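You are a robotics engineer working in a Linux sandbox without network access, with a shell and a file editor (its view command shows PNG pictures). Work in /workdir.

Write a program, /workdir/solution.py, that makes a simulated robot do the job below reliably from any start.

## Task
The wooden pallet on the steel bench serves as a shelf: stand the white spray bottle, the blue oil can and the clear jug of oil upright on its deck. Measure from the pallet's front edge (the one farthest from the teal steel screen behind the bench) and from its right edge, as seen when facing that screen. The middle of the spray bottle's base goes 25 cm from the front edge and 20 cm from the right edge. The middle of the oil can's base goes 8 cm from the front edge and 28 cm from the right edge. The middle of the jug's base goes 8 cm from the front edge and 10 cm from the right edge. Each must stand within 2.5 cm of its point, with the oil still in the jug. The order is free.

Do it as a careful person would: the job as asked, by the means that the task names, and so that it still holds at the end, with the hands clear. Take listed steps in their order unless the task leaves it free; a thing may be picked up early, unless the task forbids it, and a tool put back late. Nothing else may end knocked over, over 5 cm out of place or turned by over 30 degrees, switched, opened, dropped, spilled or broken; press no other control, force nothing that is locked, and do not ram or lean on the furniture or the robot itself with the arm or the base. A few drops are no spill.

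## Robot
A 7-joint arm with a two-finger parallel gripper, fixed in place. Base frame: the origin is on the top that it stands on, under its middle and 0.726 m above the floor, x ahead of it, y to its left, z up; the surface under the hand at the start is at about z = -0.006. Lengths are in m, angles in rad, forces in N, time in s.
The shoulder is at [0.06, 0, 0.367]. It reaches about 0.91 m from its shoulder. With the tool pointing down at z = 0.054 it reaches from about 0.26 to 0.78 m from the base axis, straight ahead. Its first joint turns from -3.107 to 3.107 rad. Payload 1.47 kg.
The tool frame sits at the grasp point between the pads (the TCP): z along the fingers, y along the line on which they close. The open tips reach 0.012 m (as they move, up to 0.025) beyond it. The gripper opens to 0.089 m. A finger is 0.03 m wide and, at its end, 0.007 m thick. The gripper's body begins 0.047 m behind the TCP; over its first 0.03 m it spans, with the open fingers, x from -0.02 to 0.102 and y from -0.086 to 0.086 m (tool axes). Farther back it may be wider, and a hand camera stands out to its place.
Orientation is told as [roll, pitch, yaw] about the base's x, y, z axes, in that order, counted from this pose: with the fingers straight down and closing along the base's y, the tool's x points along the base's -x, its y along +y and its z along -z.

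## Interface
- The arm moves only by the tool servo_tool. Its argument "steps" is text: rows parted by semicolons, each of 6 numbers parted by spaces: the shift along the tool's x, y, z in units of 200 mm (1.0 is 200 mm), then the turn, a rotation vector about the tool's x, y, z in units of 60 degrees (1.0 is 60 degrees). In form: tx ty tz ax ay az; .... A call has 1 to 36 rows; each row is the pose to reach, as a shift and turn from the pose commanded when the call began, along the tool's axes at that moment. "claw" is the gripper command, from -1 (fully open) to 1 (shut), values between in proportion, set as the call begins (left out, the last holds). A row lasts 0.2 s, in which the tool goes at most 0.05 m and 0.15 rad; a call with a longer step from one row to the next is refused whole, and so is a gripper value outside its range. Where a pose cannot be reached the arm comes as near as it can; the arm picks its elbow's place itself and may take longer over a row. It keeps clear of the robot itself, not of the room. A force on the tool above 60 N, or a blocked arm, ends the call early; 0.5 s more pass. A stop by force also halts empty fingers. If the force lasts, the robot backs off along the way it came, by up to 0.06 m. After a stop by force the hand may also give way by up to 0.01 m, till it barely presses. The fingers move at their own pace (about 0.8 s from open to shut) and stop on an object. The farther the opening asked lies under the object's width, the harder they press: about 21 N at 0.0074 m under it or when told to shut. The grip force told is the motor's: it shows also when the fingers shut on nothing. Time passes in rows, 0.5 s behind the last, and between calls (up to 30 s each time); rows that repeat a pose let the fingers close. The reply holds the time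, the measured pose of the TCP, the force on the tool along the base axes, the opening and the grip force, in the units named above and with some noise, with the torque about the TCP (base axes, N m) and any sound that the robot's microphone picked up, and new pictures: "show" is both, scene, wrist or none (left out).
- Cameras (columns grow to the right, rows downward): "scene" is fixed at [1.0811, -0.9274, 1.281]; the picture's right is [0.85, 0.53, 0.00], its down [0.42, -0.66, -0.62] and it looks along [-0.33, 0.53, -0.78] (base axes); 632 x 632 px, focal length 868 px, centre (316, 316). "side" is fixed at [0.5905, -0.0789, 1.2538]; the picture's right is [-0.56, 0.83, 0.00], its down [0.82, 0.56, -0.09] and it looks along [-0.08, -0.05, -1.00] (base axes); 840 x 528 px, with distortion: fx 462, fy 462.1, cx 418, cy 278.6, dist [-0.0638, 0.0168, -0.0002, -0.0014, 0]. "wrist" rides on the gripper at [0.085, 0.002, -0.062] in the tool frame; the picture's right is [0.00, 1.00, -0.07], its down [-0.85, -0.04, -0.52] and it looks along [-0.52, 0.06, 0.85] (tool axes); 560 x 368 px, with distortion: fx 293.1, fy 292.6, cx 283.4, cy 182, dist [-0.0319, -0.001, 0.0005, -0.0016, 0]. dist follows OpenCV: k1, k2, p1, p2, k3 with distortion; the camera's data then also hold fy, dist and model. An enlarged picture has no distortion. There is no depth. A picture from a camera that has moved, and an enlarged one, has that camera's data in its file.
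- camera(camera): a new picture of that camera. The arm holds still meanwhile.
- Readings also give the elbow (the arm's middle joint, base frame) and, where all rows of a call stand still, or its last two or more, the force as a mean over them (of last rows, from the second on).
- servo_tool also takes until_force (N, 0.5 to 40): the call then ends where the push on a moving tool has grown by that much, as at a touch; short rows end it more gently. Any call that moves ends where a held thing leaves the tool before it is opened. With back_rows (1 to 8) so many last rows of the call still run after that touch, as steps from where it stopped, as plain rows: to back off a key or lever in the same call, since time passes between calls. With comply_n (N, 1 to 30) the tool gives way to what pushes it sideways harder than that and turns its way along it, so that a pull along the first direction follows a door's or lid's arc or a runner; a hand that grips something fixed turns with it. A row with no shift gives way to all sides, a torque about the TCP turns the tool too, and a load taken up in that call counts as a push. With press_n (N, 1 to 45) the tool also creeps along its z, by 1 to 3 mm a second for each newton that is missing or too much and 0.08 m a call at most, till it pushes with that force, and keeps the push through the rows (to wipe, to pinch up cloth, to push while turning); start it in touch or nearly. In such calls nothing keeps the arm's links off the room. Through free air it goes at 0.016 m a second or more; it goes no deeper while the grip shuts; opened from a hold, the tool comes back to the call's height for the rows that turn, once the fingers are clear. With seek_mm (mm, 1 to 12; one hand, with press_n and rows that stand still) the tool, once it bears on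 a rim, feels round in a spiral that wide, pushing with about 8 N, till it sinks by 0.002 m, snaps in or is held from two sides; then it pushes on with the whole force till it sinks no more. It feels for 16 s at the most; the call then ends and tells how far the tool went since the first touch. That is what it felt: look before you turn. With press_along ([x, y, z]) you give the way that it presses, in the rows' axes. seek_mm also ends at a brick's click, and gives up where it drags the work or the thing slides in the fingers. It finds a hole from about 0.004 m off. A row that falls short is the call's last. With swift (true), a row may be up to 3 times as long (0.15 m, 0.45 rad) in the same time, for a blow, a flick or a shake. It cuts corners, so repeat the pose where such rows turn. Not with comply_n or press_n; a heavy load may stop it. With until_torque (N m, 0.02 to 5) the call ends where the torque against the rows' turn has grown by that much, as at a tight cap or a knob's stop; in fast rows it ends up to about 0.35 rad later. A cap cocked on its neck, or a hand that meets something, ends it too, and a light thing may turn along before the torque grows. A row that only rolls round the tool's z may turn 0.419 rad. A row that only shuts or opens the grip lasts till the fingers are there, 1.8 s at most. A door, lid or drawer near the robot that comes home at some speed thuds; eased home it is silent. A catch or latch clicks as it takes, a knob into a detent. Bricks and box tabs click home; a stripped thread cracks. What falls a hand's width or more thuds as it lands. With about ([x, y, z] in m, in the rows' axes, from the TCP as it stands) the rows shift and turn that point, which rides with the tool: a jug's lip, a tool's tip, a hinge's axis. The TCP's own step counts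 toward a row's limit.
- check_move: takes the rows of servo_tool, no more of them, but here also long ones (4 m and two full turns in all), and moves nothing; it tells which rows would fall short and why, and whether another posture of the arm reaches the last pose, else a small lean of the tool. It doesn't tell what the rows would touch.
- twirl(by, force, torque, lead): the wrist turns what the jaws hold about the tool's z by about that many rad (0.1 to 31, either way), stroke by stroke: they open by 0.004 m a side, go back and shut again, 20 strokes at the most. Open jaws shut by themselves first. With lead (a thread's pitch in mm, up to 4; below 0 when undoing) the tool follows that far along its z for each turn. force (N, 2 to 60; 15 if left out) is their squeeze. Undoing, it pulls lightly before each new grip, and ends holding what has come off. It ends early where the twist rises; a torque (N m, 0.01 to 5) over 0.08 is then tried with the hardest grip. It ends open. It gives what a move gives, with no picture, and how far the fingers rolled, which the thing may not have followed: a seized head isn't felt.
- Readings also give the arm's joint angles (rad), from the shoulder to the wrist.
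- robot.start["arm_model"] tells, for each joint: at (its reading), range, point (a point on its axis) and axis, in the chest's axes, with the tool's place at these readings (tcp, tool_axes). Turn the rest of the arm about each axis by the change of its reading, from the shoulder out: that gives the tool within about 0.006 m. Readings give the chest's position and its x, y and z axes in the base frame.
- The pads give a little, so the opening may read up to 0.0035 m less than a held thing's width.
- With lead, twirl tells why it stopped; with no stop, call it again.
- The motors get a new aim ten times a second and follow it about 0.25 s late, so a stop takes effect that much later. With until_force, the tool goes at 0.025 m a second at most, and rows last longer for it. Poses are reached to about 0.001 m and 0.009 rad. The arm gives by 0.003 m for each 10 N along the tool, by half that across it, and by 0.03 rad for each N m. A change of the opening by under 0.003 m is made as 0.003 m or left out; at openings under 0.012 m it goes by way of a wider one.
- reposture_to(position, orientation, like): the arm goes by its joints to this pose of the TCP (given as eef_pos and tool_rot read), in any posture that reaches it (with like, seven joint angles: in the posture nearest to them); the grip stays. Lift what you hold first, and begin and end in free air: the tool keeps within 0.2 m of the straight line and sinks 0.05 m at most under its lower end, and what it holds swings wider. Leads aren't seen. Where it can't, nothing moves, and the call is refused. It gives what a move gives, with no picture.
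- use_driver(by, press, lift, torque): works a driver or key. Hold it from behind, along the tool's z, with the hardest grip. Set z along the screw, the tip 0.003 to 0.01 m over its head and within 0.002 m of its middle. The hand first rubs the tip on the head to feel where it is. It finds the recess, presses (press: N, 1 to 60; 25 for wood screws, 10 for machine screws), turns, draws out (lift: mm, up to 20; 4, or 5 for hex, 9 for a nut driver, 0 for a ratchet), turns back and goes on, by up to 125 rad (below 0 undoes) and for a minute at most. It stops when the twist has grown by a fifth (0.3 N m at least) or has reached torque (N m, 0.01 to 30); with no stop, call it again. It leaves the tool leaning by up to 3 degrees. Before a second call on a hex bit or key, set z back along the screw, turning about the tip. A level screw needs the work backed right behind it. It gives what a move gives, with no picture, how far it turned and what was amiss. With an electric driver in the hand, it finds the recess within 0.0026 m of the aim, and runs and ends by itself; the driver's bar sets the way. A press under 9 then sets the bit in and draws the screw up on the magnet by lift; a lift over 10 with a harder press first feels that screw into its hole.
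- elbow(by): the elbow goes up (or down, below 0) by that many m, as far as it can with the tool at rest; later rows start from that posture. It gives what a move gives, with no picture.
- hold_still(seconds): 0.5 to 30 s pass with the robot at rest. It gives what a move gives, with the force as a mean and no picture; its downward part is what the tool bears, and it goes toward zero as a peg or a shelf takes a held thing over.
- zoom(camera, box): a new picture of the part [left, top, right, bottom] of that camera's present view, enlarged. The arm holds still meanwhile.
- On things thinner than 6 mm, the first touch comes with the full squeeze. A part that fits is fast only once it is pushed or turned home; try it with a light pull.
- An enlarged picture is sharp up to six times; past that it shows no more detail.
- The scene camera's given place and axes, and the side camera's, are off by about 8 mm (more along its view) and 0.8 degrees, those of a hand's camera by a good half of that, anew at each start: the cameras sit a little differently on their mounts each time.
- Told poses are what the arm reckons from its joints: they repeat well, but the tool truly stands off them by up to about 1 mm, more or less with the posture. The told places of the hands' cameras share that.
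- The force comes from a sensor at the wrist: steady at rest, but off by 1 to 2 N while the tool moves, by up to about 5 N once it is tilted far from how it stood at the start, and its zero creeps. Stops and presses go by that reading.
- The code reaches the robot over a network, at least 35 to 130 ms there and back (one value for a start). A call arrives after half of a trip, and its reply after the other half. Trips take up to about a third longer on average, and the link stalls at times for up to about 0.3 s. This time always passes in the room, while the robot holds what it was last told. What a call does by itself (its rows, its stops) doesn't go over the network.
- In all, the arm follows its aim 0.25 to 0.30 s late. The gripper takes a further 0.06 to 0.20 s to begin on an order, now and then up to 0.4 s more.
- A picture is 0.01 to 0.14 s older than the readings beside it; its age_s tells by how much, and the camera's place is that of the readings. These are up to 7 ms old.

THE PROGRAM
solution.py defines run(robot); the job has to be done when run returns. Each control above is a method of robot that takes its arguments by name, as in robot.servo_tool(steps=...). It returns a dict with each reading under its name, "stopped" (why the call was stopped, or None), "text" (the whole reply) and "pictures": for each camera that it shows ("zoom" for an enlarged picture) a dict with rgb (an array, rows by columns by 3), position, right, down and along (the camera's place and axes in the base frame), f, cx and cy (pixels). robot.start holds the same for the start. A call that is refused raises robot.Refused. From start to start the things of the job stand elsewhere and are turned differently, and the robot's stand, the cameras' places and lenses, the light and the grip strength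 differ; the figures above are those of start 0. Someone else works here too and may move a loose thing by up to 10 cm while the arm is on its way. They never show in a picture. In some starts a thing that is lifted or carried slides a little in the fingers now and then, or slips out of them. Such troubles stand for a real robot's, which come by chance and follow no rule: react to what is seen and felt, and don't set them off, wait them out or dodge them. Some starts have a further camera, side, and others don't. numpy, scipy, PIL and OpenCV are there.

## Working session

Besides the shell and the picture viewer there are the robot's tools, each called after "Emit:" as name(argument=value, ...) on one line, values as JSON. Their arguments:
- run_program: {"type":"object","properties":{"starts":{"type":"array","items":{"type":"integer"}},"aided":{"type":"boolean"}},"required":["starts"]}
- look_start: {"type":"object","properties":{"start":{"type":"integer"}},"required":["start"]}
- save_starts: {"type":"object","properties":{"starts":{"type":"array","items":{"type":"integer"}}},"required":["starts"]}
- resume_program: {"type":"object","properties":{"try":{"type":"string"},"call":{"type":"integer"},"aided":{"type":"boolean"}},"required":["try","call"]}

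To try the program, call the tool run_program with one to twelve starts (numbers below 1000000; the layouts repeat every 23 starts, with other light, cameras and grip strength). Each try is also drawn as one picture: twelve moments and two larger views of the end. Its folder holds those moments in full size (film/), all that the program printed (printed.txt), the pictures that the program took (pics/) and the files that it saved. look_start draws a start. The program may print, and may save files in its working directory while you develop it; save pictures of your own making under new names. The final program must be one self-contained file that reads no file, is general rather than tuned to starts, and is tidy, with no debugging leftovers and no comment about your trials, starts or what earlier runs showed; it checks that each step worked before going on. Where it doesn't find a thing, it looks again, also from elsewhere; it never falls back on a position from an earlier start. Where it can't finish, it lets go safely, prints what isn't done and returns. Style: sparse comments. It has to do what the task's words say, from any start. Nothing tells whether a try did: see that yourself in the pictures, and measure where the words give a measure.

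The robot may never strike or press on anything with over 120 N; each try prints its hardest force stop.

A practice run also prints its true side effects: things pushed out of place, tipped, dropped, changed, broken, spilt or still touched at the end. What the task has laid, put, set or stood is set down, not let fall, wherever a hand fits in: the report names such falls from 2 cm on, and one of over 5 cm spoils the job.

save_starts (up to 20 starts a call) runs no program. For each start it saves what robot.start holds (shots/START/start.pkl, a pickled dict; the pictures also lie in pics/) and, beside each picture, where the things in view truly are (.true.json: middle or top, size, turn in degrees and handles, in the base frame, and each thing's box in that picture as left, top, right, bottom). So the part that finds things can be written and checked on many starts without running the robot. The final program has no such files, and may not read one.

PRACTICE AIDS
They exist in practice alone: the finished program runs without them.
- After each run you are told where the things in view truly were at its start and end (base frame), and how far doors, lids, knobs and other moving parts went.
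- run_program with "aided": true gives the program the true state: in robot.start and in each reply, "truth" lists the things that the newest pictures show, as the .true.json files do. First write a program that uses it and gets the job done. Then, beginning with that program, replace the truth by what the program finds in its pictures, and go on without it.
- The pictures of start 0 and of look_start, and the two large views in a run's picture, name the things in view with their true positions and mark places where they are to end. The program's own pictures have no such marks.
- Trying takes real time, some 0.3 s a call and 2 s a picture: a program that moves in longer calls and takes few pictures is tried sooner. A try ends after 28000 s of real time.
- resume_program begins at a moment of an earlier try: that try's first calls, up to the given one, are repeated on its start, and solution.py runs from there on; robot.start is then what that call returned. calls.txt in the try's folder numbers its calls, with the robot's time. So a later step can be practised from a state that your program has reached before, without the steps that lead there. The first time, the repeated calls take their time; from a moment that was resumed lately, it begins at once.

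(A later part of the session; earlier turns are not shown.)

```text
truly, at the end (base frame, m): spray bottle middle [0.009, -0.682, 0.255], turned 111.0 degrees; front of the pallet top [0.066, -0.647, 0.12], turned 134.0 degrees; oil can middle [0.213, -0.612, 0.211], turned -170.0 degrees; oil jug middle [0.061, -0.478, 0.193], turned 106.0 degrees; spray bottle trigger middle [0.022, -0.716, 0.346], turned to -0.0 degrees (shut 0.0, open 20.0); lined carton right flap middle [0.17, -0.807, 0.228], turned to 256.0 degrees (shut 0.0, open 256.0); lined carton near flap middle [0.433, -0.739, 0.265], turned to 186.0 degrees (shut 0.0, open 186.0); paper wrapper middle [0.287, -0.783, 0.157], its own corners [[0.331, -0.806, 0.161], [0.257, -0.746, 0.161], [0.243, -0.76, 0.148], [0.315, -0.823, 0.148]], 28% lying open; paper wrapper middle [0.277, -0.795, 0.136], its own corners [[0.321, -0.817, 0.14], [0.247, -0.756, 0.14], [0.231, -0.774, 0.129], [0.305, -0.835, 0.13]], 28% lying open; paper wrapper middle [0.247, -0.829, 0.156], its own corners [[0.202, -0.808, 0.158], [0.277, -0.865, 0.158], [0.291, -0.852, 0.151], [0.219, -0.789, 0.151]], 28% lying open; loose paper wrapper middle [0.302, -0.546, 0.0], its own corners [[0.349, -0.564, -0.005], [0.269, -0.509, -0.006], [0.25, -0.538, -0.009], [0.329, -0.592, -0.007]], 38% lying open; paper wrapper middle [0.255, -0.819, 0.136], its own corners [[0.212, -0.797, 0.142], [0.286, -0.857, 0.141], [0.3, -0.842, 0.128], [0.227, -0.78, 0.129]], 29% lying open; paper wrapper middle [0.228, -0.853, 0.156], its own corners [[0.272, -0.875, 0.16], [0.198, -0.816, 0.159], [0.183, -0.83, 0.146], [0.254, -0.893, 0.148]], 29% lying open; paper wrapper middle [0.395, -0.812, 0.136], its own corners [[0.439, -0.834, 0.138], [0.365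, -0.774, 0.138], [0.348, -0.793, 0.129], [0.422, -0.853, 0.133]], 29% lying open; steel sleeve middle [0.362, -0.846, 0.158], turned 140.0 degrees; paper wrapper middle [0.363, -0.845, 0.157], its own corners [[0.406, -0.869, 0.163], [0.332, -0.809, 0.162], [0.32, -0.821, 0.146], [0.393, -0.884, 0.149]], 28% lying open
truly, parts that move: spray bottle trigger turns from 0 (shut) to 20 (open) degrees: -0 at the start, -0 to -0 on the way, -0 at the end; lined carton near flap turns from 0 (shut) to 186 (open) degrees: 186 at the start, 186 to 186 on the way, 186 at the end; lined carton right flap turns from 0 (shut) to 256 (open) degrees: 256 at the start, 256 to 256 on the way, 256 at the end; waste carton right flap turns from 0 (shut) to 174 (open) degrees: 174 at the start, 174 to 174 on the way, 174 at the end
The spray bottle stands 2 mm from its point.
The oil can stands 4 mm from its point.
The jug stands 3 mm from its point.

start 2314: the program ran to its end; ended at 285 s after 133 calls; force stops 0; side effects: none; picture: runs/027_start2314/film.png
truly, at the start (base frame, m): spray bottle middle [0.496, 0.336, 0.126], turned -140.0 degrees; front of the pallet top [0.789, 0.178, 0.121], turned -135.0 degrees; oil can middle [0.536, 0.583, 0.087], turned -49.0 degrees; oil jug middle [0.301, 0.392, 0.063], turned -137.0 degrees; spray bottle trigger middle [0.524, 0.36, 0.216], turned to -0.0 degrees (shut 0.0, open 20.0)
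truly, at the end (base frame, m): spray bottle middle [0.828, 0.12, 0.256], turned 177.0 degrees; front of the pallet top [0.789, 0.178, 0.121], turned -135.0 degrees; oil can middle [0.752, 0.327, 0.217], turned -74.0 degrees; oil jug middle [0.621, 0.173, 0.193], turned 164.0 degrees; spray bottle trigger middle [0.864, 0.118, 0.346], turned to -0.0 degrees (shut 0.0, open 20.0); lined carton right flap middle [0.946, 0.285, 0.228], turned to 256.0 degrees (shut 0.0, open 256.0); lined carton near flap middle [0.873, 0.547, 0.266], turned to 186.0 degrees (shut 0.0, open 186.0); paper wrapper middle [0.897, 0.42, 0.156], its own corners [[0.876, 0.376, 0.158], [0.932, 0.451, 0.158], [0.919, 0.466, 0.15], [0.856, 0.393, 0.15]], 29% lying open; paper wrapper middle [0.884, 0.431, 0.136], its own corners [[0.906, 0.476, 0.14], [0.847, 0.401, 0.14], [0.865, 0.385, 0.129], [0.925, 0.46, 0.13]], 30% lying open; paper wrapper middle [0.92, 0.402, 0.157], its own corners [[0.943, 0.446, 0.161], [0.884, 0.371, 0.161], [0.898, 0.357, 0.149], [0.96, 0.43, 0.148]], 28% lying open; paper wrapper middle [0.911, 0.409, 0.136], its own corners [[0.889, 0.364, 0.14], [0.949, 0.439, 0.14], [0.931, 0.455, 0.128], [0.871, 0.38, 0.131]], 29% lying open; paper wrapper middle [0.932, 0.392, 0.136], its own corners [[0.954, 0.437, 0.14], [0.894, 0.362, 0.14], [0.912, 0.346, 0.129], [0.972, 0.421, 0.131]], 28% lying open; paper wrapper middle [0.967, 0.362, 0.156], its own corners [[0.946, 0.317, 0.159], [1.002, 0.393, 0.158], [0.989, 0.407, 0.151], [0.927, 0.334, 0.151]], 28% lying open; paper wrapper middle [0.957, 0.371, 0.136], its own corners [[0.935, 0.327, 0.142], [0.994, 0.402, 0.141], [0.979, 0.416, 0.129], [0.918, 0.341, 0.129]], 29% lying open; loose paper wrapper middle [0.683, 0.412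, 0.0], its own corners [[0.7, 0.459, -0.005], [0.647, 0.379, -0.005], [0.676, 0.36, -0.009], [0.728, 0.44, -0.007]], 38% lying open; paper wrapper middle [0.991, 0.344, 0.156], its own corners [[1.013, 0.388, 0.16], [0.955, 0.313, 0.159], [0.969, 0.299, 0.146], [1.031, 0.371, 0.148]], 29% lying open
truly, parts that move: spray bottle trigger turns from 0 (shut) to 20 (open) degrees: -0 at the start, -0 to -0 on the way, -0 at the end; flapped carton left flap turns from 0 (shut) to 130 (open) degrees: 130 at the start, 130 to 130 on the way, 130 at the end; flapped carton right flap turns from 0 (shut) to 178 (open) degrees: 178 at the start, 178 to 178 on the way, 178 at the end; lined carton right flap turns from 0 (shut) to 256 (open) degrees: 256 at the start, 256 to 256 on the way, 256 at the end; lined carton near flap turns from 0 (shut) to 186 (open) degrees: 186 at the start, 186 to 186 on the way, 186 at the end
The spray bottle stands 1 mm from its point.
The oil can stands 2 mm from its point.
The jug stands 3 mm from its point.

start 2315: the program ran to its end; ended at 280 s after 134 calls; force stops 0; side effects: none; picture: runs/027_start2315/film.png
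truly, at the start (base frame, m): spray bottle middle [0.437, 0.369, 0.131], turned -126.0 degrees; front of the pallet top [0.801, 0.238, 0.127], turned -131.0 degrees; oil can middle [0.599, 0.58, 0.09], turned -46.0 degrees; oil jug middle [0.341, 0.071, 0.069], turned -137.0 degrees; spray bottle trigger middle [0.458, 0.399, 0.222], turned to -0.0 degrees (shut 0.0, open 20.0)
truly, at the end (base frame, m): spray bottle middle [0.842, 0.183, 0.261], turned -142.0 degrees; front of the pallet top [0.801, 0.238, 0.127], turned -131.0 degrees; oil can middle [0.752, 0.381, 0.22], turned -64.0 degrees; oil jug middle [0.635, 0.21, 0.199], turned -133.0 degrees; spray bottle trigger middle [0.87, 0.206, 0.352], turned to -0.0 degrees (shut 0.0, open 20.0); lined carton right flap middle [0.95, 0.356, 0.234], turned to 256.0 degrees (shut 0.0, open 256.0); lined carton near flap middle [0.859, 0.612, 0.272], turned to 186.0 degrees (shut 0.0, open 186.0); paper wrapper middle [0.916, 0.471, 0.163], its own corners [[0.935, 0.516, 0.167], [0.882, 0.438, 0.167], [0.897, 0.425, 0.154], [0.954, 0.502, 0.154]], 28% lying open; paper wrapper middle [0.929, 0.462, 0.142], its own corners [[0.947, 0.508, 0.146], [0.893, 0.429, 0.146], [0.912, 0.414, 0.135], [0.966, 0.493, 0.137]], 28% lying open; paper wrapper middle [0.966, 0.435, 0.162], its own corners [[0.948, 0.389, 0.164], [0.999, 0.468, 0.164], [0.984, 0.481, 0.157], [0.928, 0.404, 0.157]], 28% lying open; paper wrapper middle [0.955, 0.443, 0.142], its own corners [[0.936, 0.397, 0.148], [0.99, 0.476, 0.147], [0.973, 0.489, 0.134], [0.918, 0.41, 0.135]], 29% lying open; loose paper wrapper middle [0.679, 0.464, 0.006], its own corners [[0.692, 0.512, 0.001], [0.645, 0.428, 0.0], [0.675, 0.411, -0.003], [0.722, 0.495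, -0.001]], 38% lying open; paper wrapper middle [0.991, 0.418, 0.162], its own corners [[1.009, 0.464, 0.166], [0.957, 0.385, 0.165], [0.972, 0.372, 0.152], [1.029, 0.448, 0.154]], 29% lying open; paper wrapper middle [1.006, 0.407, 0.142], its own corners [[0.986, 0.361, 0.147], [1.04, 0.44, 0.147], [1.023, 0.454, 0.134], [0.969, 0.375, 0.135]], 28% lying open; paper wrapper middle [0.935, 0.581, 0.142], its own corners [[0.953, 0.627, 0.144], [0.9, 0.548, 0.145], [0.92, 0.532, 0.136], [0.973, 0.612, 0.14]], 29% lying open; paper wrapper middle [0.971, 0.552, 0.163], its own corners [[0.991, 0.597, 0.169], [0.938, 0.518, 0.168], [0.951, 0.507, 0.152], [1.007, 0.585, 0.155]], 28% lying open
truly, parts that move: spray bottle trigger turns from 0 (shut) to 20 (open) degrees: -0 at the start, -0 to -0 on the way, -0 at the end; flapped carton left flap turns from 0 (shut) to 130 (open) degrees: 130 at the start, 130 to 130 on the way, 130 at the end; flapped carton right flap turns from 0 (shut) to 178 (open) degrees: 178 at the start, 178 to 178 on the way, 178 at the end; lined carton right flap turns from 0 (shut) to 256 (open) degrees: 256 at the start, 256 to 256 on the way, 256 at the end; lined carton near flap turns from 0 (shut) to 186 (open) degrees: 186 at the start, 186 to 186 on the way, 186 at the end; flapped carton near flap turns from 0 (shut) to 186 (open) degrees: 186 at the start, 186 to 186 on the way, 186 at the end; small carton near flap turns from 0 (shut) to 172 (open) degrees: 172 at the start, 172 to 172 on the way, 172 at the end
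The spray bottle stands 2 mm from its point.
The oil can stands 1 mm from its point.
The jug stands 1 mm from its point.

start 2316: the program ran to its end; ended at 337 s after 171 calls; force stops 0; side effects: none; picture: runs/027_start2316/film.png
truly, at the start (base frame, m): spray bottle middle [0.427, 0.145, 0.134], turned -138.0 degrees; front of the pallet top [0.79, 0.166, 0.129], turned -135.0 degrees; oil can middle [0.553, 0.591, 0.092], turned -46.0 degrees; oil jug middle [0.299, 0.193, 0.072], turned -136.0 degrees; spray bottle trigger middle [0.455, 0.169, 0.225], turned to -0.0 degrees (shut 0.0, open 20.0)
truly, at the end (base frame, m): spray bottle middle [0.828, 0.109, 0.264], turned -179.0 degrees; front of the pallet top [0.79, 0.166, 0.129], turned -135.0 degrees; oil can middle [0.753, 0.313, 0.222], turned -72.0 degrees; oil jug middle [0.622, 0.155, 0.202], turned -161.0 degrees; spray bottle trigger middle [0.865, 0.109, 0.355], turned to -0.0 degrees (shut 0.0, open 20.0); lined carton right flap middle [0.947, 0.274, 0.237], turned to 256.0 degrees (shut 0.0, open 256.0); lined carton near flap middle [0.871, 0.535, 0.274], turned to 186.0 degrees (shut 0.0, open 186.0); paper wrapper middle [0.896, 0.409, 0.165], its own corners [[0.875, 0.364, 0.166], [0.931, 0.44, 0.166], [0.918, 0.454, 0.159], [0.856, 0.381, 0.159]], 29% lying open; paper wrapper middle [0.884, 0.42, 0.145], its own corners [[0.905, 0.464, 0.149], [0.846, 0.389, 0.148], [0.864, 0.373, 0.138], [0.924, 0.449, 0.139]], 30% lying open; paper wrapper middle [0.92, 0.391, 0.166], its own corners [[0.942, 0.435, 0.17], [0.884, 0.359, 0.17], [0.898, 0.346, 0.157], [0.959, 0.419, 0.157]], 28% lying open; paper wrapper middle [0.91, 0.398, 0.145], its own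 corners [[0.889, 0.353, 0.149], [0.948, 0.428, 0.149], [0.93, 0.444, 0.137], [0.871, 0.368, 0.139]], 29% lying open; paper wrapper middle [0.932, 0.381, 0.145], its own corners [[0.953, 0.426, 0.149], [0.894, 0.35, 0.149], [0.912, 0.334, 0.138], [0.971, 0.41, 0.139]], 28% lying open; paper wrapper middle [0.967, 0.351, 0.165], its own corners [[0.946, 0.306, 0.167], [1.002, 0.382, 0.167], [0.989, 0.397, 0.16], [0.927, 0.323, 0.16]], 28% lying open; paper wrapper middle [0.957, 0.36, 0.145], its own corners [[0.935, 0.315, 0.151], [0.994, 0.391, 0.15], [0.978, 0.405, 0.137], [0.918, 0.33, 0.138]], 29% lying open; loose paper wrapper middle [0.682, 0.399, 0.009], its own corners [[0.699, 0.446, 0.004], [0.646, 0.365, 0.003], [0.675, 0.347, 0.0], [0.728, 0.427, 0.002]], 38% lying open; paper wrapper middle [0.991, 0.333, 0.165], its own corners [[1.012, 0.377, 0.169], [0.955, 0.302, 0.168], [0.969, 0.288, 0.155], [1.031, 0.361, 0.157]], 29% lying open
truly, parts that move: spray bottle trigger turns from 0 (shut) to 20 (open) degrees: -0 at the start, -0 to -0 on the way, -0 at the end; flapped carton left flap turns from 0 (shut) to 130 (open) degrees: 130 at the start, 130 to 130 on the way, 130 at the end; flapped carton right flap turns from 0 (shut) to 178 (open) degrees: 178 at the start, 178 to 178 on the way, 178 at the end; lined carton right flap turns from 0 (shut) to 256 (open) degrees: 256 at the start, 256 to 256 on the way, 256 at the end; lined carton near flap turns from 0 (shut) to 186 (open) degrees: 186 at the start, 186 to 186 on the way, 186 at the end; small carton near flap turns from 0 (shut) to 172 (open) degrees: 172 at the start, 172 to 172 on the way, 172 at the end
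The spray bottle stands 0 mm from its point.
The oil can stands 1 mm from its point.
The jug stands 3 mm from its point.

start 2317: the program ran to its end; ended at 310 s after 142 calls; force stops 0; side effects: none; picture: runs/027_start2317/film.png
truly, at the start (base frame, m): spray bottle middle [0.181, -0.162, 0.131], turned -97.0 degrees; front of the pallet top [0.408, -0.063, 0.126], turned -97.0 degrees; oil can middle [0.075, 0.356, 0.083], turned -2.0 degrees; oil jug middle [0.04, -0.405, 0.069], turned -97.0 degrees; spray bottle trigger middle [0.185, -0.126, 0.221], turned to -0.0 degrees (shut 0.0, open 20.0); steel sleeve middle [0.289, -0.359, 0.066], turned 89.0 degrees; steel sleeve middle [0.308, -0.38, 0.071], turned 35.0 degrees; steel sleeve middle [0.336, -0.431, 0.087], turned -130.0 degrees; steel sleeve middle [0.377, -0.397, 0.077], turned -67.0 degrees; steel sleeve middle [0.332, -0.422, 0.064], turned 7.0 degrees; steel sleeve middle [0.312, -0.378, 0.044], turned 15.0 degrees; rusty steel sleeve middle [0.351, -0.478, 0.089], turned -116.0 degrees; steel sleeve middle [0.292, -0.425, 0.047], turned -91.0 degrees; steel sleeve middle [0.383, -0.372, 0.062], turned 14.0 degrees; steel sleeve middle [0.323, -0.462, 0.063], turned 35.0 degrees; steel sleeve middle [0.338, -0.402, 0.047], turned 2.0 degrees
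truly, at the end (base frame, m): spray bottle middle [0.471, -0.084, 0.261], turned -55.0 degrees; front of the pallet top [0.408, -0.063, 0.126], turned -97.0 degrees; oil can middle [0.346, 0.018, 0.213], turned -173.0 degrees; oil jug middle [0.304, -0.17, 0.199], turned -9.0 degrees; spray bottle trigger middle [0.45, -0.054, 0.351], turned to -0.0 degrees (shut 0.0, open 20.0); lined carton right flap middle [0.464, 0.119, 0.233], turned to 256.0 degrees (shut 0.0, open 256.0); paper wrapper middle [0.37, 0.194, 0.162], its own corners [[0.36, 0.242, 0.167], [0.361, 0.147, 0.167], [0.381, 0.145, 0.154], [0.384, 0.241, 0.154]], 28% lying open; paper wrapper middle [0.34, 0.193, 0.162], its own corners [[0.352, 0.145, 0.163], [0.349, 0.24, 0.163], [0.329, 0.243, 0.156], [0.326, 0.147, 0.156]], 29% lying open; paper wrapper middle [0.432, 0.192, 0.162], its own corners [[0.444, 0.144, 0.164], [0.44, 0.238, 0.164], [0.421, 0.241, 0.157], [0.418, 0.145, 0.156]], 28% lying open; lined carton near flap middle [0.243, 0.277, 0.271], turned to 186.0 degrees (shut 0.0, open 186.0); plastic liner bag middle [0.45, 0.302, 0.28]; paper wrapper middle [0.462, 0.193, 0.162], its own corners [[0.451, 0.241, 0.165], [0.453, 0.146, 0.164], [0.473, 0.144, 0.152], [0.476, 0.239, 0.153]], 29% lying open; paper wrapper middle [0.386, 0.193, 0.141], its own corners [[0.374, 0.242, 0.146], [0.375, 0.146, 0.146], [0.399, 0.145, 0.134], [0.399, 0.241, 0.136]], 28% lying open; paper wrapper middle [0.358, 0.194, 0.141], its own corners [[0.37, 0.145, 0.146], [0.369, 0.241, 0.146], [0.345, 0.242, 0.134], [0.346, 0.146, 0.136]], 29% lying open; paper wrapper middle [0.419, 0.193, 0.142], its own corners [[0.429, 0.145, 0.147], [0.428, 0.24, 0.147], [0.407, 0.241, 0.134], [0.407, 0.145, 0.134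]], 29% lying open; paper wrapper middle [0.324, 0.194, 0.141], its own corners [[0.313, 0.242, 0.146], [0.314, 0.147, 0.145], [0.338, 0.146, 0.135], [0.337, 0.242, 0.136]], 30% lying open
truly, parts that move: spray bottle trigger turns from 0 (shut) to 20 (open) degrees: -0 at the start, -0 to -0 on the way, -0 at the end; lined carton right flap turns from 0 (shut) to 256 (open) degrees: 256 at the start, 256 to 256 on the way, 256 at the end; lined carton far flap turns from 0 (shut) to 152 (open) degrees: 152 at the start, 152 to 152 on the way, 152 at the end; lined carton left flap turns from 0 (shut) to 178 (open) degrees: 178 at the start, 178 to 178 on the way, 178 at the end; lined carton near flap turns from 0 (shut) to 186 (open) degrees: 186 at the start, 186 to 186 on the way, 186 at the end; small carton near flap turns from 0 (shut) to 172 (open) degrees: 172 at the start, 172 to 172 on the way, 172 at the end; waste carton right flap turns from 0 (shut) to 174 (open) degrees: 174 at the start, 174 to 174 on the way, 174 at the end; flapped carton left flap turns from 0 (shut) to 130 (open) degrees: 130 at the start, 130 to 130 on the way, 130 at the end
The spray bottle stands 1 mm from its point.
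The oil can stands 8 mm from its point.
The jug stands 2 mm from its point.

start 2318: the program ran to its end; ended at 310 s after 142 calls; force stops 0; side effects: none; picture: runs/027_start2318/film.png
truly, at the start (base frame, m): spray bottle middle [0.379, 0.235, 0.131], turned -145.0 degrees; front of the pallet top [0.833, 0.126, 0.126], turned -141.0 degrees; oil can middle [0.514, 0.421, 0.09], turned -52.0 degrees; oil jug middle [0.356, 0.063, 0.069], turned -147.0 degrees; spray bottle trigger middle [0.409, 0.256, 0.221], turned to -0.0 degrees (shut 0.0, open 20.0)
truly, at the end (base frame, m): spray bottle middle [0.863, 0.067, 0.261], turned -162.0 degrees; front of the pallet top [0.833, 0.126, 0.126], turned -141.0 degrees; oil can middle [0.81, 0.276, 0.22], turned -74.0 degrees; oil jug middle [0.665, 0.128, 0.199], turned -148.0 degrees; spray bottle trigger middle [0.898, 0.079, 0.351], turned to -0.0 degrees (shut 0.0, open 20.0); lined carton near flap middle [0.955, 0.484, 0.271], turned to 186.0 degrees (shut 0.0, open 186.0); lined carton right flap middle [1.001, 0.216, 0.233], turned to 256.0 degrees (shut 0.0, open 256.0); steel sleeve middle [0.965, 0.357, 0.163], turned -135.0 degrees; paper wrapper middle [0.965, 0.356, 0.162], its own corners [[0.94, 0.314, 0.163], [1.003, 0.383, 0.163], [0.992, 0.399, 0.156], [0.922, 0.333, 0.156]], 29% lying open; paper wrapper middle [0.954, 0.368, 0.141], its own corners [[0.98, 0.41, 0.146], [0.914, 0.342, 0.145], [0.93, 0.324, 0.135], [0.997, 0.393, 0.136]], 30% lying open; steel sleeve middle [0.988, 0.334, 0.163], turned -135.0 degrees; paper wrapper middle [0.987, 0.336, 0.162], its own corners [[1.013, 0.377, 0.167], [0.948, 0.309, 0.167], [0.96, 0.293, 0.154], [1.029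, 0.359, 0.154]], 28% lying open; steel sleeve middle [0.976, 0.345, 0.144], turned -135.0 degrees; paper wrapper middle [0.978, 0.344, 0.141], its own corners [[0.952, 0.301, 0.146], [1.019, 0.37, 0.146], [1.003, 0.387, 0.134], [0.936, 0.319, 0.136]], 29% lying open; paper wrapper middle [0.998, 0.324, 0.141], its own corners [[1.023, 0.367, 0.146], [0.957, 0.298, 0.146], [0.973, 0.28, 0.134], [1.04, 0.349, 0.136]], 28% lying open; steel sleeve middle [1.029, 0.292, 0.163], turned -135.0 degrees
truly, parts that move: spray bottle trigger turns from 0 (shut) to 20 (open) degrees: -0 at the start, -0 to -0 on the way, -0 at the end; flapped carton left flap turns from 0 (shut) to 130 (open) degrees: 130 at the start, 130 to 130 on the way, 130 at the end; flapped carton right flap turns from 0 (shut) to 178 (open) degrees: 178 at the start, 178 to 178 on the way, 178 at the end; lined carton right flap turns from 0 (shut) to 256 (open) degrees: 256 at the start, 256 to 256 on the way, 256 at the end; lined carton near flap turns from 0 (shut) to 186 (open) degrees: 186 at the start, 186 to 186 on the way, 186 at the end; flapped carton near flap turns from 0 (shut) to 186 (open) degrees: 186 at the start, 186 to 186 on the way, 186 at the end
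The spray bottle stands 1 mm from its point.
The oil can stands 2 mm from its point.
The jug stands 1 mm from its point.

start 2319: the program ran to its end; ended at 442 s after 224 calls; force stops 0; side effects: none; picture: runs/027_start2319/film.png
truly, at the start (base frame, m): spray bottle middle [0.483, -0.434, 0.126], turned 138.0 degrees; front of the pallet top [0.131, -0.704, 0.122], turned 135.0 degrees; oil can middle [0.598, -0.614, 0.08], turned -138.0 degrees; oil jug middle [0.209, -0.395, 0.064], turned 134.0 degrees; steel sleeve middle [-0.069, -0.465, 0.072], turned 174.0 degrees; steel sleeve middle [-0.078, -0.413, 0.082], turned 111.0 degrees; steel sleeve middle [-0.05, -0.483, 0.058], turned -105.0 degrees; steel sleeve middle [-0.02, -0.413, 0.067], turned -84.0 degrees; steel sleeve middle [-0.094, -0.519, 0.062], turned 150.0 degrees; steel sleeve middle [0.007, -0.407, 0.061], turned -30.0 degrees; rusty steel sleeve middle [-0.127, -0.403, 0.084], turned 125.0 degrees; steel sleeve middle [-0.107, -0.487, 0.057], turned 156.0 degrees; steel sleeve middle [-0.068, -0.414, 0.06], turned -112.0 degrees; steel sleeve middle [-0.054, -0.429, 0.042], turned -117.0 degrees; steel sleeve middle [-0.021, -0.418, 0.039], turned -104.0 degrees; steel sleeve middle [-0.071, -0.48, 0.033], turned 171.0 degrees
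truly, at the end (base frame, m): spray bottle middle [0.075, -0.742, 0.256], turned 96.0 degrees; front of the pallet top [0.131, -0.704, 0.122], turned 135.0 degrees; oil can middle [0.276, -0.662, 0.21], turned -155.0 degrees; oil jug middle [0.117, -0.536, 0.194], turned 118.0 degrees; spray bottle trigger middle [0.079, -0.778, 0.347], turned to -0.0 degrees (shut 0.0, open 20.0); lined carton right flap middle [0.241, -0.86, 0.229], turned to 256.0 degrees (shut 0.0, open 256.0); paper wrapper middle [0.376, -0.808, 0.157], its own corners [[0.331, -0.788, 0.158], [0.407, -0.843, 0.158], [0.421, -0.83, 0.151], [0.347, -0.768, 0.151]], 29% lying open; lined carton near flap middle [0.501, -0.783, 0.267], turned to 186.0 degrees (shut 0.0, open 186.0); paper wrapper middle [0.386, -0.796, 0.137], its own corners [[0.431, -0.816, 0.141], [0.355, -0.759, 0.141], [0.34, -0.777, 0.13], [0.415, -0.836, 0.131]], 30% lying open; paper wrapper middle [0.358, -0.832, 0.158], its own corners [[0.402, -0.854, 0.162], [0.326, -0.796, 0.162], [0.312, -0.811, 0.149], [0.386, -0.871, 0.149]], 28% lying open; paper wrapper middle [0.365, -0.822, 0.137], its own corners [[0.319, -0.802, 0.141], [0.395, -0.86, 0.141], [0.411, -0.842, 0.129], [0.335, -0.783, 0.131]], 29% lying open; paper wrapper middle [0.348, -0.844, 0.137], its own corners [[0.393, -0.865, 0.141], [0.317, -0.807, 0.141], [0.301, -0.825, 0.13], [0.377, -0.884, 0.132]], 28% lying open; paper wrapper middle [0.318, -0.88, 0.157], its own corners [[0.273, -0.859, 0.159], [0.35, -0.914, 0.159], [0.364, -0.901, 0.152], [0.29, -0.84, 0.152]], 28% lying open; paper wrapper middle [0.327, -0.869, 0.137], its own corners [[0.282, -0.848, 0.143], [0.358, -0.906, 0.142], [0.372, -0.89, 0.129], [0.297, -0.831, 0.13]], 29% lying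 open; loose paper wrapper middle [0.364, -0.595, 0.001], its own corners [[0.412, -0.611, -0.004], [0.33, -0.559, -0.005], [0.312, -0.588, -0.008], [0.393, -0.64, -0.006]], 38% lying open; paper wrapper middle [0.3, -0.904, 0.157], its own corners [[0.345, -0.925, 0.161], [0.269, -0.868, 0.16], [0.255, -0.882, 0.147], [0.328, -0.943, 0.149]], 29% lying open
truly, parts that move: spray bottle trigger turns from 0 (shut) to 20 (open) degrees: -0 at the start, -0 to -0 on the way, -0 at the end; lined carton near flap turns from 0 (shut) to 186 (open) degrees: 186 at the start, 186 to 186 on the way, 186 at the end; lined carton right flap turns from 0 (shut) to 256 (open) degrees: 256 at the start, 256 to 256 on the way, 256 at the end; waste carton right flap turns from 0 (shut) to 174 (open) degrees: 174 at the start, 174 to 174 on the way, 174 at the end
The spray bottle stands 1 mm from its point.
The oil can stands 1 mm from its point.
The jug stands 2 mm from its point.

start 2320: the program ran to its end; ended at 355 s after 184 calls; force stops 0; side effects: none; picture: runs/027_start2320/film.png
truly, at the start (base frame, m): spray bottle middle [0.652, 0.285, 0.129], turned -138.0 degrees; front of the pallet top [0.867, 0.179, 0.124], turned -139.0 degrees; oil can middle [0.598, 0.567, 0.082], turned -47.0 degrees; oil jug middle [0.337, 0.094, 0.066], turned -142.0 degrees; flapped carton left flap middle [0.475, -0.217, 0.122], turned to 130.0 degrees (shut 0.0, open 130.0); crumpled plastic bag middle [0.387, -0.289, 0.116]; flapped carton near flap middle [0.305, -0.157, 0.087], turned to 186.0 degrees (shut 0.0, open 186.0); rusty steel sleeve middle [0.563, -0.038, 0.086], turned -169.0 degrees; steel sleeve middle [0.602, -0.155, 0.056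], turned -52.0 degrees; steel sleeve middle [0.533, -0.024, 0.06], turned 36.0 degrees; steel sleeve middle [0.592, 0.002, 0.084], turned 177.0 degrees; flapped carton right flap middle [0.303, -0.346, 0.1], turned to 178.0 degrees (shut 0.0, open 178.0); steel sleeve middle [0.578, -0.094, 0.046], turned -51.0 degrees; steel sleeve middle [0.614, -0.098, 0.053], turned -58.0 degrees; steel sleeve middle [0.559, -0.007, 0.06], turned -18.0 degrees
truly, at the end (base frame, m): spray bottle middle [0.899, 0.12, 0.259], turned -122.0 degrees; front of the pallet top [0.867, 0.179, 0.124], turned -139.0 degrees; oil can middle [0.838, 0.324, 0.212], turned -70.0 degrees; oil jug middle [0.7, 0.169, 0.196], turned -132.0 degrees; spray bottle trigger middle [0.919, 0.151, 0.349], turned to -0.0 degrees (shut 0.0, open 20.0); lined carton right flap middle [1.031, 0.275, 0.231], turned to 256.0 degrees (shut 0.0, open 256.0); paper wrapper middle [0.99, 0.414, 0.159], its own corners [[0.966, 0.371, 0.161], [1.027, 0.442, 0.16], [1.015, 0.458, 0.153], [0.948, 0.389, 0.153]], 29% lying open; lined carton near flap middle [0.974, 0.541, 0.269], turned to 186.0 degrees (shut 0.0, open 186.0); paper wrapper middle [0.978, 0.425, 0.139], its own corners [[1.002, 0.468, 0.143], [0.939, 0.398, 0.143], [0.955, 0.38, 0.132], [1.02, 0.451, 0.133]], 30% lying open; paper wrapper middle [1.012, 0.394, 0.16], its own corners [[1.037, 0.436, 0.164], [0.974, 0.365, 0.164], [0.987, 0.35, 0.152], [1.054, 0.419, 0.151]], 28% lying open; paper wrapper middle [1.003, 0.402, 0.139], its own corners [[0.979, 0.358, 0.143], [1.043, 0.429, 0.143], [1.026, 0.446, 0.131], [0.962, 0.375, 0.134]], 29% lying open; paper wrapper middle [1.023, 0.383, 0.139], its own corners [[1.047, 0.426, 0.143], [0.984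, 0.355, 0.143], [1.0, 0.338, 0.132], [1.065, 0.409, 0.134]], 28% lying open; paper wrapper middle [1.057, 0.351, 0.159], its own corners [[1.033, 0.308, 0.161], [1.093, 0.38, 0.161], [1.081, 0.395, 0.154], [1.015, 0.326, 0.154]], 28% lying open; paper wrapper middle [1.047, 0.361, 0.139], its own corners [[1.022, 0.318, 0.145], [1.086, 0.389, 0.144], [1.071, 0.404, 0.132], [1.006, 0.333, 0.132]], 29% lying open; loose paper wrapper middle [0.776, 0.419, 0.003], its own corners [[0.795, 0.465, -0.002], [0.738, 0.388, -0.003], [0.765, 0.367, -0.006], [0.823, 0.444, -0.004]], 38% lying open; paper wrapper middle [1.079, 0.331, 0.159], its own corners [[1.104, 0.374, 0.163], [1.041, 0.303, 0.162], [1.054, 0.288, 0.149], [1.121, 0.356, 0.151]], 29% lying open
truly, parts that move: flapped carton left flap turns from 0 (shut) to 130 (open) degrees: 130 at the start, 130 to 130 on the way, 130 at the end; flapped carton near flap turns from 0 (shut) to 186 (open) degrees: 186 at the start, 186 to 186 on the way, 186 at the end; flapped carton right flap turns from 0 (shut) to 178 (open) degrees: 178 at the start, 178 to 178 on the way, 178 at the end; spray bottle trigger turns from 0 (shut) to 20 (open) degrees: -0 at the start, -0 to -0 on the way, -0 at the end; lined carton near flap turns from 0 (shut) to 186 (open) degrees: 186 at the start, 186 to 186 on the way, 186 at the end; lined carton right flap turns from 0 (shut) to 256 (open) degrees: 256 at the start, 256 to 256 on the way, 256 at the end
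The spray bottle stands 1 mm from its point.
The oil can stands 1 mm from its point.
The jug stands 1 mm from its point.

start 2321: the program ran to its end; ended at 279 s after 134 calls; force stops 0; side effects: none; picture: runs/027_start2321/film.png
truly, at the start (base frame, m): spray bottle middle [0.678, -0.216, 0.127], turned 176.0 degrees; front of the pallet top [0.689, -0.453, 0.122], turned 176.0 degrees; oil can middle [0.87, -0.028, 0.086], turned -90.0 degrees; oil jug middle [0.238, 0.015, 0.065], turned 174.0 degrees; spray bottle trigger middle [0.714, -0.218, 0.218], turned to -0.0 degrees (shut 0.0, open 20.0)
truly, at the end (base frame, m): spray bottle middle [0.67, -0.517, 0.257], turned 155.0 degrees; front of the pallet top [0.689, -0.453, 0.122], turned 176.0 degrees; oil can middle [0.777, -0.33, 0.216], turned -127.0 degrees; oil jug middle [0.563, -0.338, 0.195], turned 179.0 degrees; spray bottle trigger middle [0.703, -0.533, 0.348], turned to -0.0 degrees (shut 0.0, open 20.0); lined carton near flap middle [1.021, -0.272, 0.267], turned to 186.0 degrees (shut 0.0, open 186.0); lined carton right flap middle [0.873, -0.5, 0.229], turned to 256.0 degrees (shut 0.0, open 256.0); paper wrapper middle [0.942, -0.373, 0.158], its own corners [[0.895, -0.387, 0.159], [0.988, -0.38, 0.159], [0.991, -0.36, 0.152], [0.895, -0.361, 0.152]], 29% lying open; paper wrapper middle [0.944, -0.403, 0.158], its own corners [[0.992, -0.391, 0.163], [0.897, -0.397, 0.163], [0.896, -0.417, 0.15], [0.991, -0.415, 0.15]], 28% lying open; paper wrapper middle [0.943, -0.391, 0.138], its own corners [[0.895, -0.405, 0.142], [0.991, -0.4, 0.142], [0.991, -0.376, 0.13], [0.895, -0.381, 0.132]], 29% lying open; paper wrapper middle [0.944, -0.419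, 0.138], its own corners [[0.992, -0.405, 0.142], [0.897, -0.411, 0.142], [0.896, -0.434, 0.131], [0.992, -0.43, 0.132]], 28% lying open; paper wrapper middle [0.945, -0.465, 0.158], its own corners [[0.898, -0.479, 0.16], [0.991, -0.471, 0.16], [0.994, -0.451, 0.153], [0.897, -0.453, 0.152]], 28% lying open; loose paper wrapper middle [0.795, -0.218, 0.002], its own corners [[0.841, -0.2, -0.003], [0.746, -0.213, -0.004], [0.75, -0.248, -0.008], [0.846, -0.234, -0.005]], 38% lying open; paper wrapper middle [0.945, -0.452, 0.138], its own corners [[0.897, -0.464, 0.143], [0.993, -0.459, 0.143], [0.993, -0.438, 0.13], [0.897, -0.442, 0.131]], 29% lying open; paper wrapper middle [0.947, -0.495, 0.158], its own corners [[0.995, -0.482, 0.162], [0.9, -0.488, 0.161], [0.898, -0.508, 0.148], [0.994, -0.507, 0.15]], 29% lying open; paper wrapper middle [0.946, -0.479, 0.137], its own corners [[0.994, -0.465, 0.14], [0.898, -0.47, 0.14], [0.898, -0.496, 0.131], [0.994, -0.491, 0.133]], 29% lying open
truly, parts that move: spray bottle trigger turns from 0 (shut) to 20 (open) degrees: -0 at the start, -0 to -0 on the way, -0 at the end; lined carton right flap turns from 0 (shut) to 256 (open) degrees: 256 at the start, 256 to 256 on the way, 256 at the end; lined carton near flap turns from 0 (shut) to 186 (open) degrees: 186 at the start, 186 to 186 on the way, 186 at the end; flapped carton near flap turns from 0 (shut) to 186 (open) degrees: 186 at the start, 186 to 186 on the way, 186 at the end
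The spray bottle stands 0 mm from its point.
The oil can stands 0 mm from its point.
The jug stands 3 mm from its point.

start 2322: the program ran to its end; ended at 397 s after 201 calls; force stops 0; side effects: spray tipped; picture: runs/027_start2322/film.png
truly, at the start (base frame, m): spray bottle middle [0.2, 0.364, 0.129], turned -137.0 degrees; front of the pallet top [0.769, 0.252, 0.124], turned -133.0 degrees; oil can middle [0.495, 0.559, 0.086], turned -37.0 degrees; oil jug middle [0.349, 0.171, 0.067], turned -139.0 degrees; spray bottle trigger middle [0.227, 0.389, 0.22], turned to -0.0 degrees (shut 0.0, open 20.0); steel sleeve middle [0.457, 0.055, 0.064], turned 76.0 degrees; steel sleeve middle [0.472, 0.031, 0.07], turned 23.0 degrees
truly, at the end (base frame, m): spray bottle middle [0.836, 0.287, 0.217], turned 159.0 degrees; front of the pallet top [0.769, 0.252, 0.124], turned -133.0 degrees; oil can middle [0.724, 0.396, 0.216], turned -71.0 degrees; oil jug middle [0.601, 0.234, 0.197], turned -145.0 degrees; spray bottle trigger middle [0.891, 0.349, 0.268], turned to -0.0 degrees (shut 0.0, open 20.0); lined carton right flap middle [0.921, 0.366, 0.231], turned to 256.1 degrees (shut 0.0, open 256.0); lined carton near flap middle [0.837, 0.624, 0.269], turned to 186.0 degrees (shut 0.0, open 186.0); paper wrapper middle [0.866, 0.5, 0.16], its own corners [[0.847, 0.454, 0.161], [0.9, 0.532, 0.161], [0.886, 0.546, 0.154], [0.827, 0.47, 0.154]], 29% lying open; paper wrapper middle [0.853, 0.51, 0.14], its own corners [[0.872, 0.555, 0.144], [0.817, 0.478, 0.143], [0.835, 0.463, 0.133], [0.892, 0.54, 0.134]], 30% lying open; paper wrapper middle [0.89, 0.482, 0.16], its own corners [[0.91, 0.527, 0.165], [0.855, 0.45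, 0.165], [0.87, 0.436, 0.152], [0.929, 0.512, 0.152]], 28% lying open; paper wrapper middle [0.88, 0.489, 0.14], its own corners [[0.861, 0.443, 0.144], [0.917, 0.521, 0.144], [0.898, 0.536, 0.132], [0.842, 0.458, 0.134]], 29% lying open; paper wrapper middle [0.903, 0.473, 0.14], its own corners [[0.922, 0.518, 0.144], [0.866, 0.441, 0.144], [0.884, 0.426, 0.133], [0.941, 0.503, 0.134]], 28% lying open; paper wrapper middle [0.939, 0.444, 0.16], its own corners [[0.92, 0.399, 0.162], [0.973, 0.477, 0.162], [0.959, 0.491, 0.155], [0.9, 0.414, 0.154]], 28% lying open; loose paper wrapper middle [0.653, 0.482, 0.004], its own corners [[0.667, 0.53, -0.001], [0.618, 0.447, -0.002], [0.648, 0.429, -0.006], [0.697, 0.512, -0.003]], 38% lying open; paper wrapper middle [0.928, 0.453, 0.14], its own corners [[0.909, 0.407, 0.145], [0.964, 0.485, 0.145], [0.948, 0.499, 0.132], [0.891, 0.421, 0.133]], 29% lying open; paper wrapper middle [0.963, 0.427, 0.16], its own corners [[0.983, 0.472, 0.164], [0.929, 0.395, 0.163], [0.943, 0.381, 0.15], [1.002, 0.456, 0.152]], 29% lying open
truly, parts that move: spray bottle trigger turns from 0 (shut) to 20 (open) degrees: -0 at the start, -0 to -0 on the way, -0 at the end; flapped carton left flap turns from 0 (shut) to 130 (open) degrees: 130 at the start, 130 to 130 on the way, 130 at the end; flapped carton right flap turns from 0 (shut) to 178 (open) degrees: 178 at the start, 178 to 178 on the way, 178 at the end; lined carton right flap turns from 0 (shut) to 256 (open) degrees: 256 at the start, 256 to 256.1 on the way, 256.1 at the end; lined carton near flap turns from 0 (shut) to 186 (open) degrees: 186 at the start, 186 to 186 on the way, 186 at the end
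Not done: the spray bottle doesn't stand on its point.
The oil can stands 3 mm from its point.
The jug stands 3 mm from its point.
```

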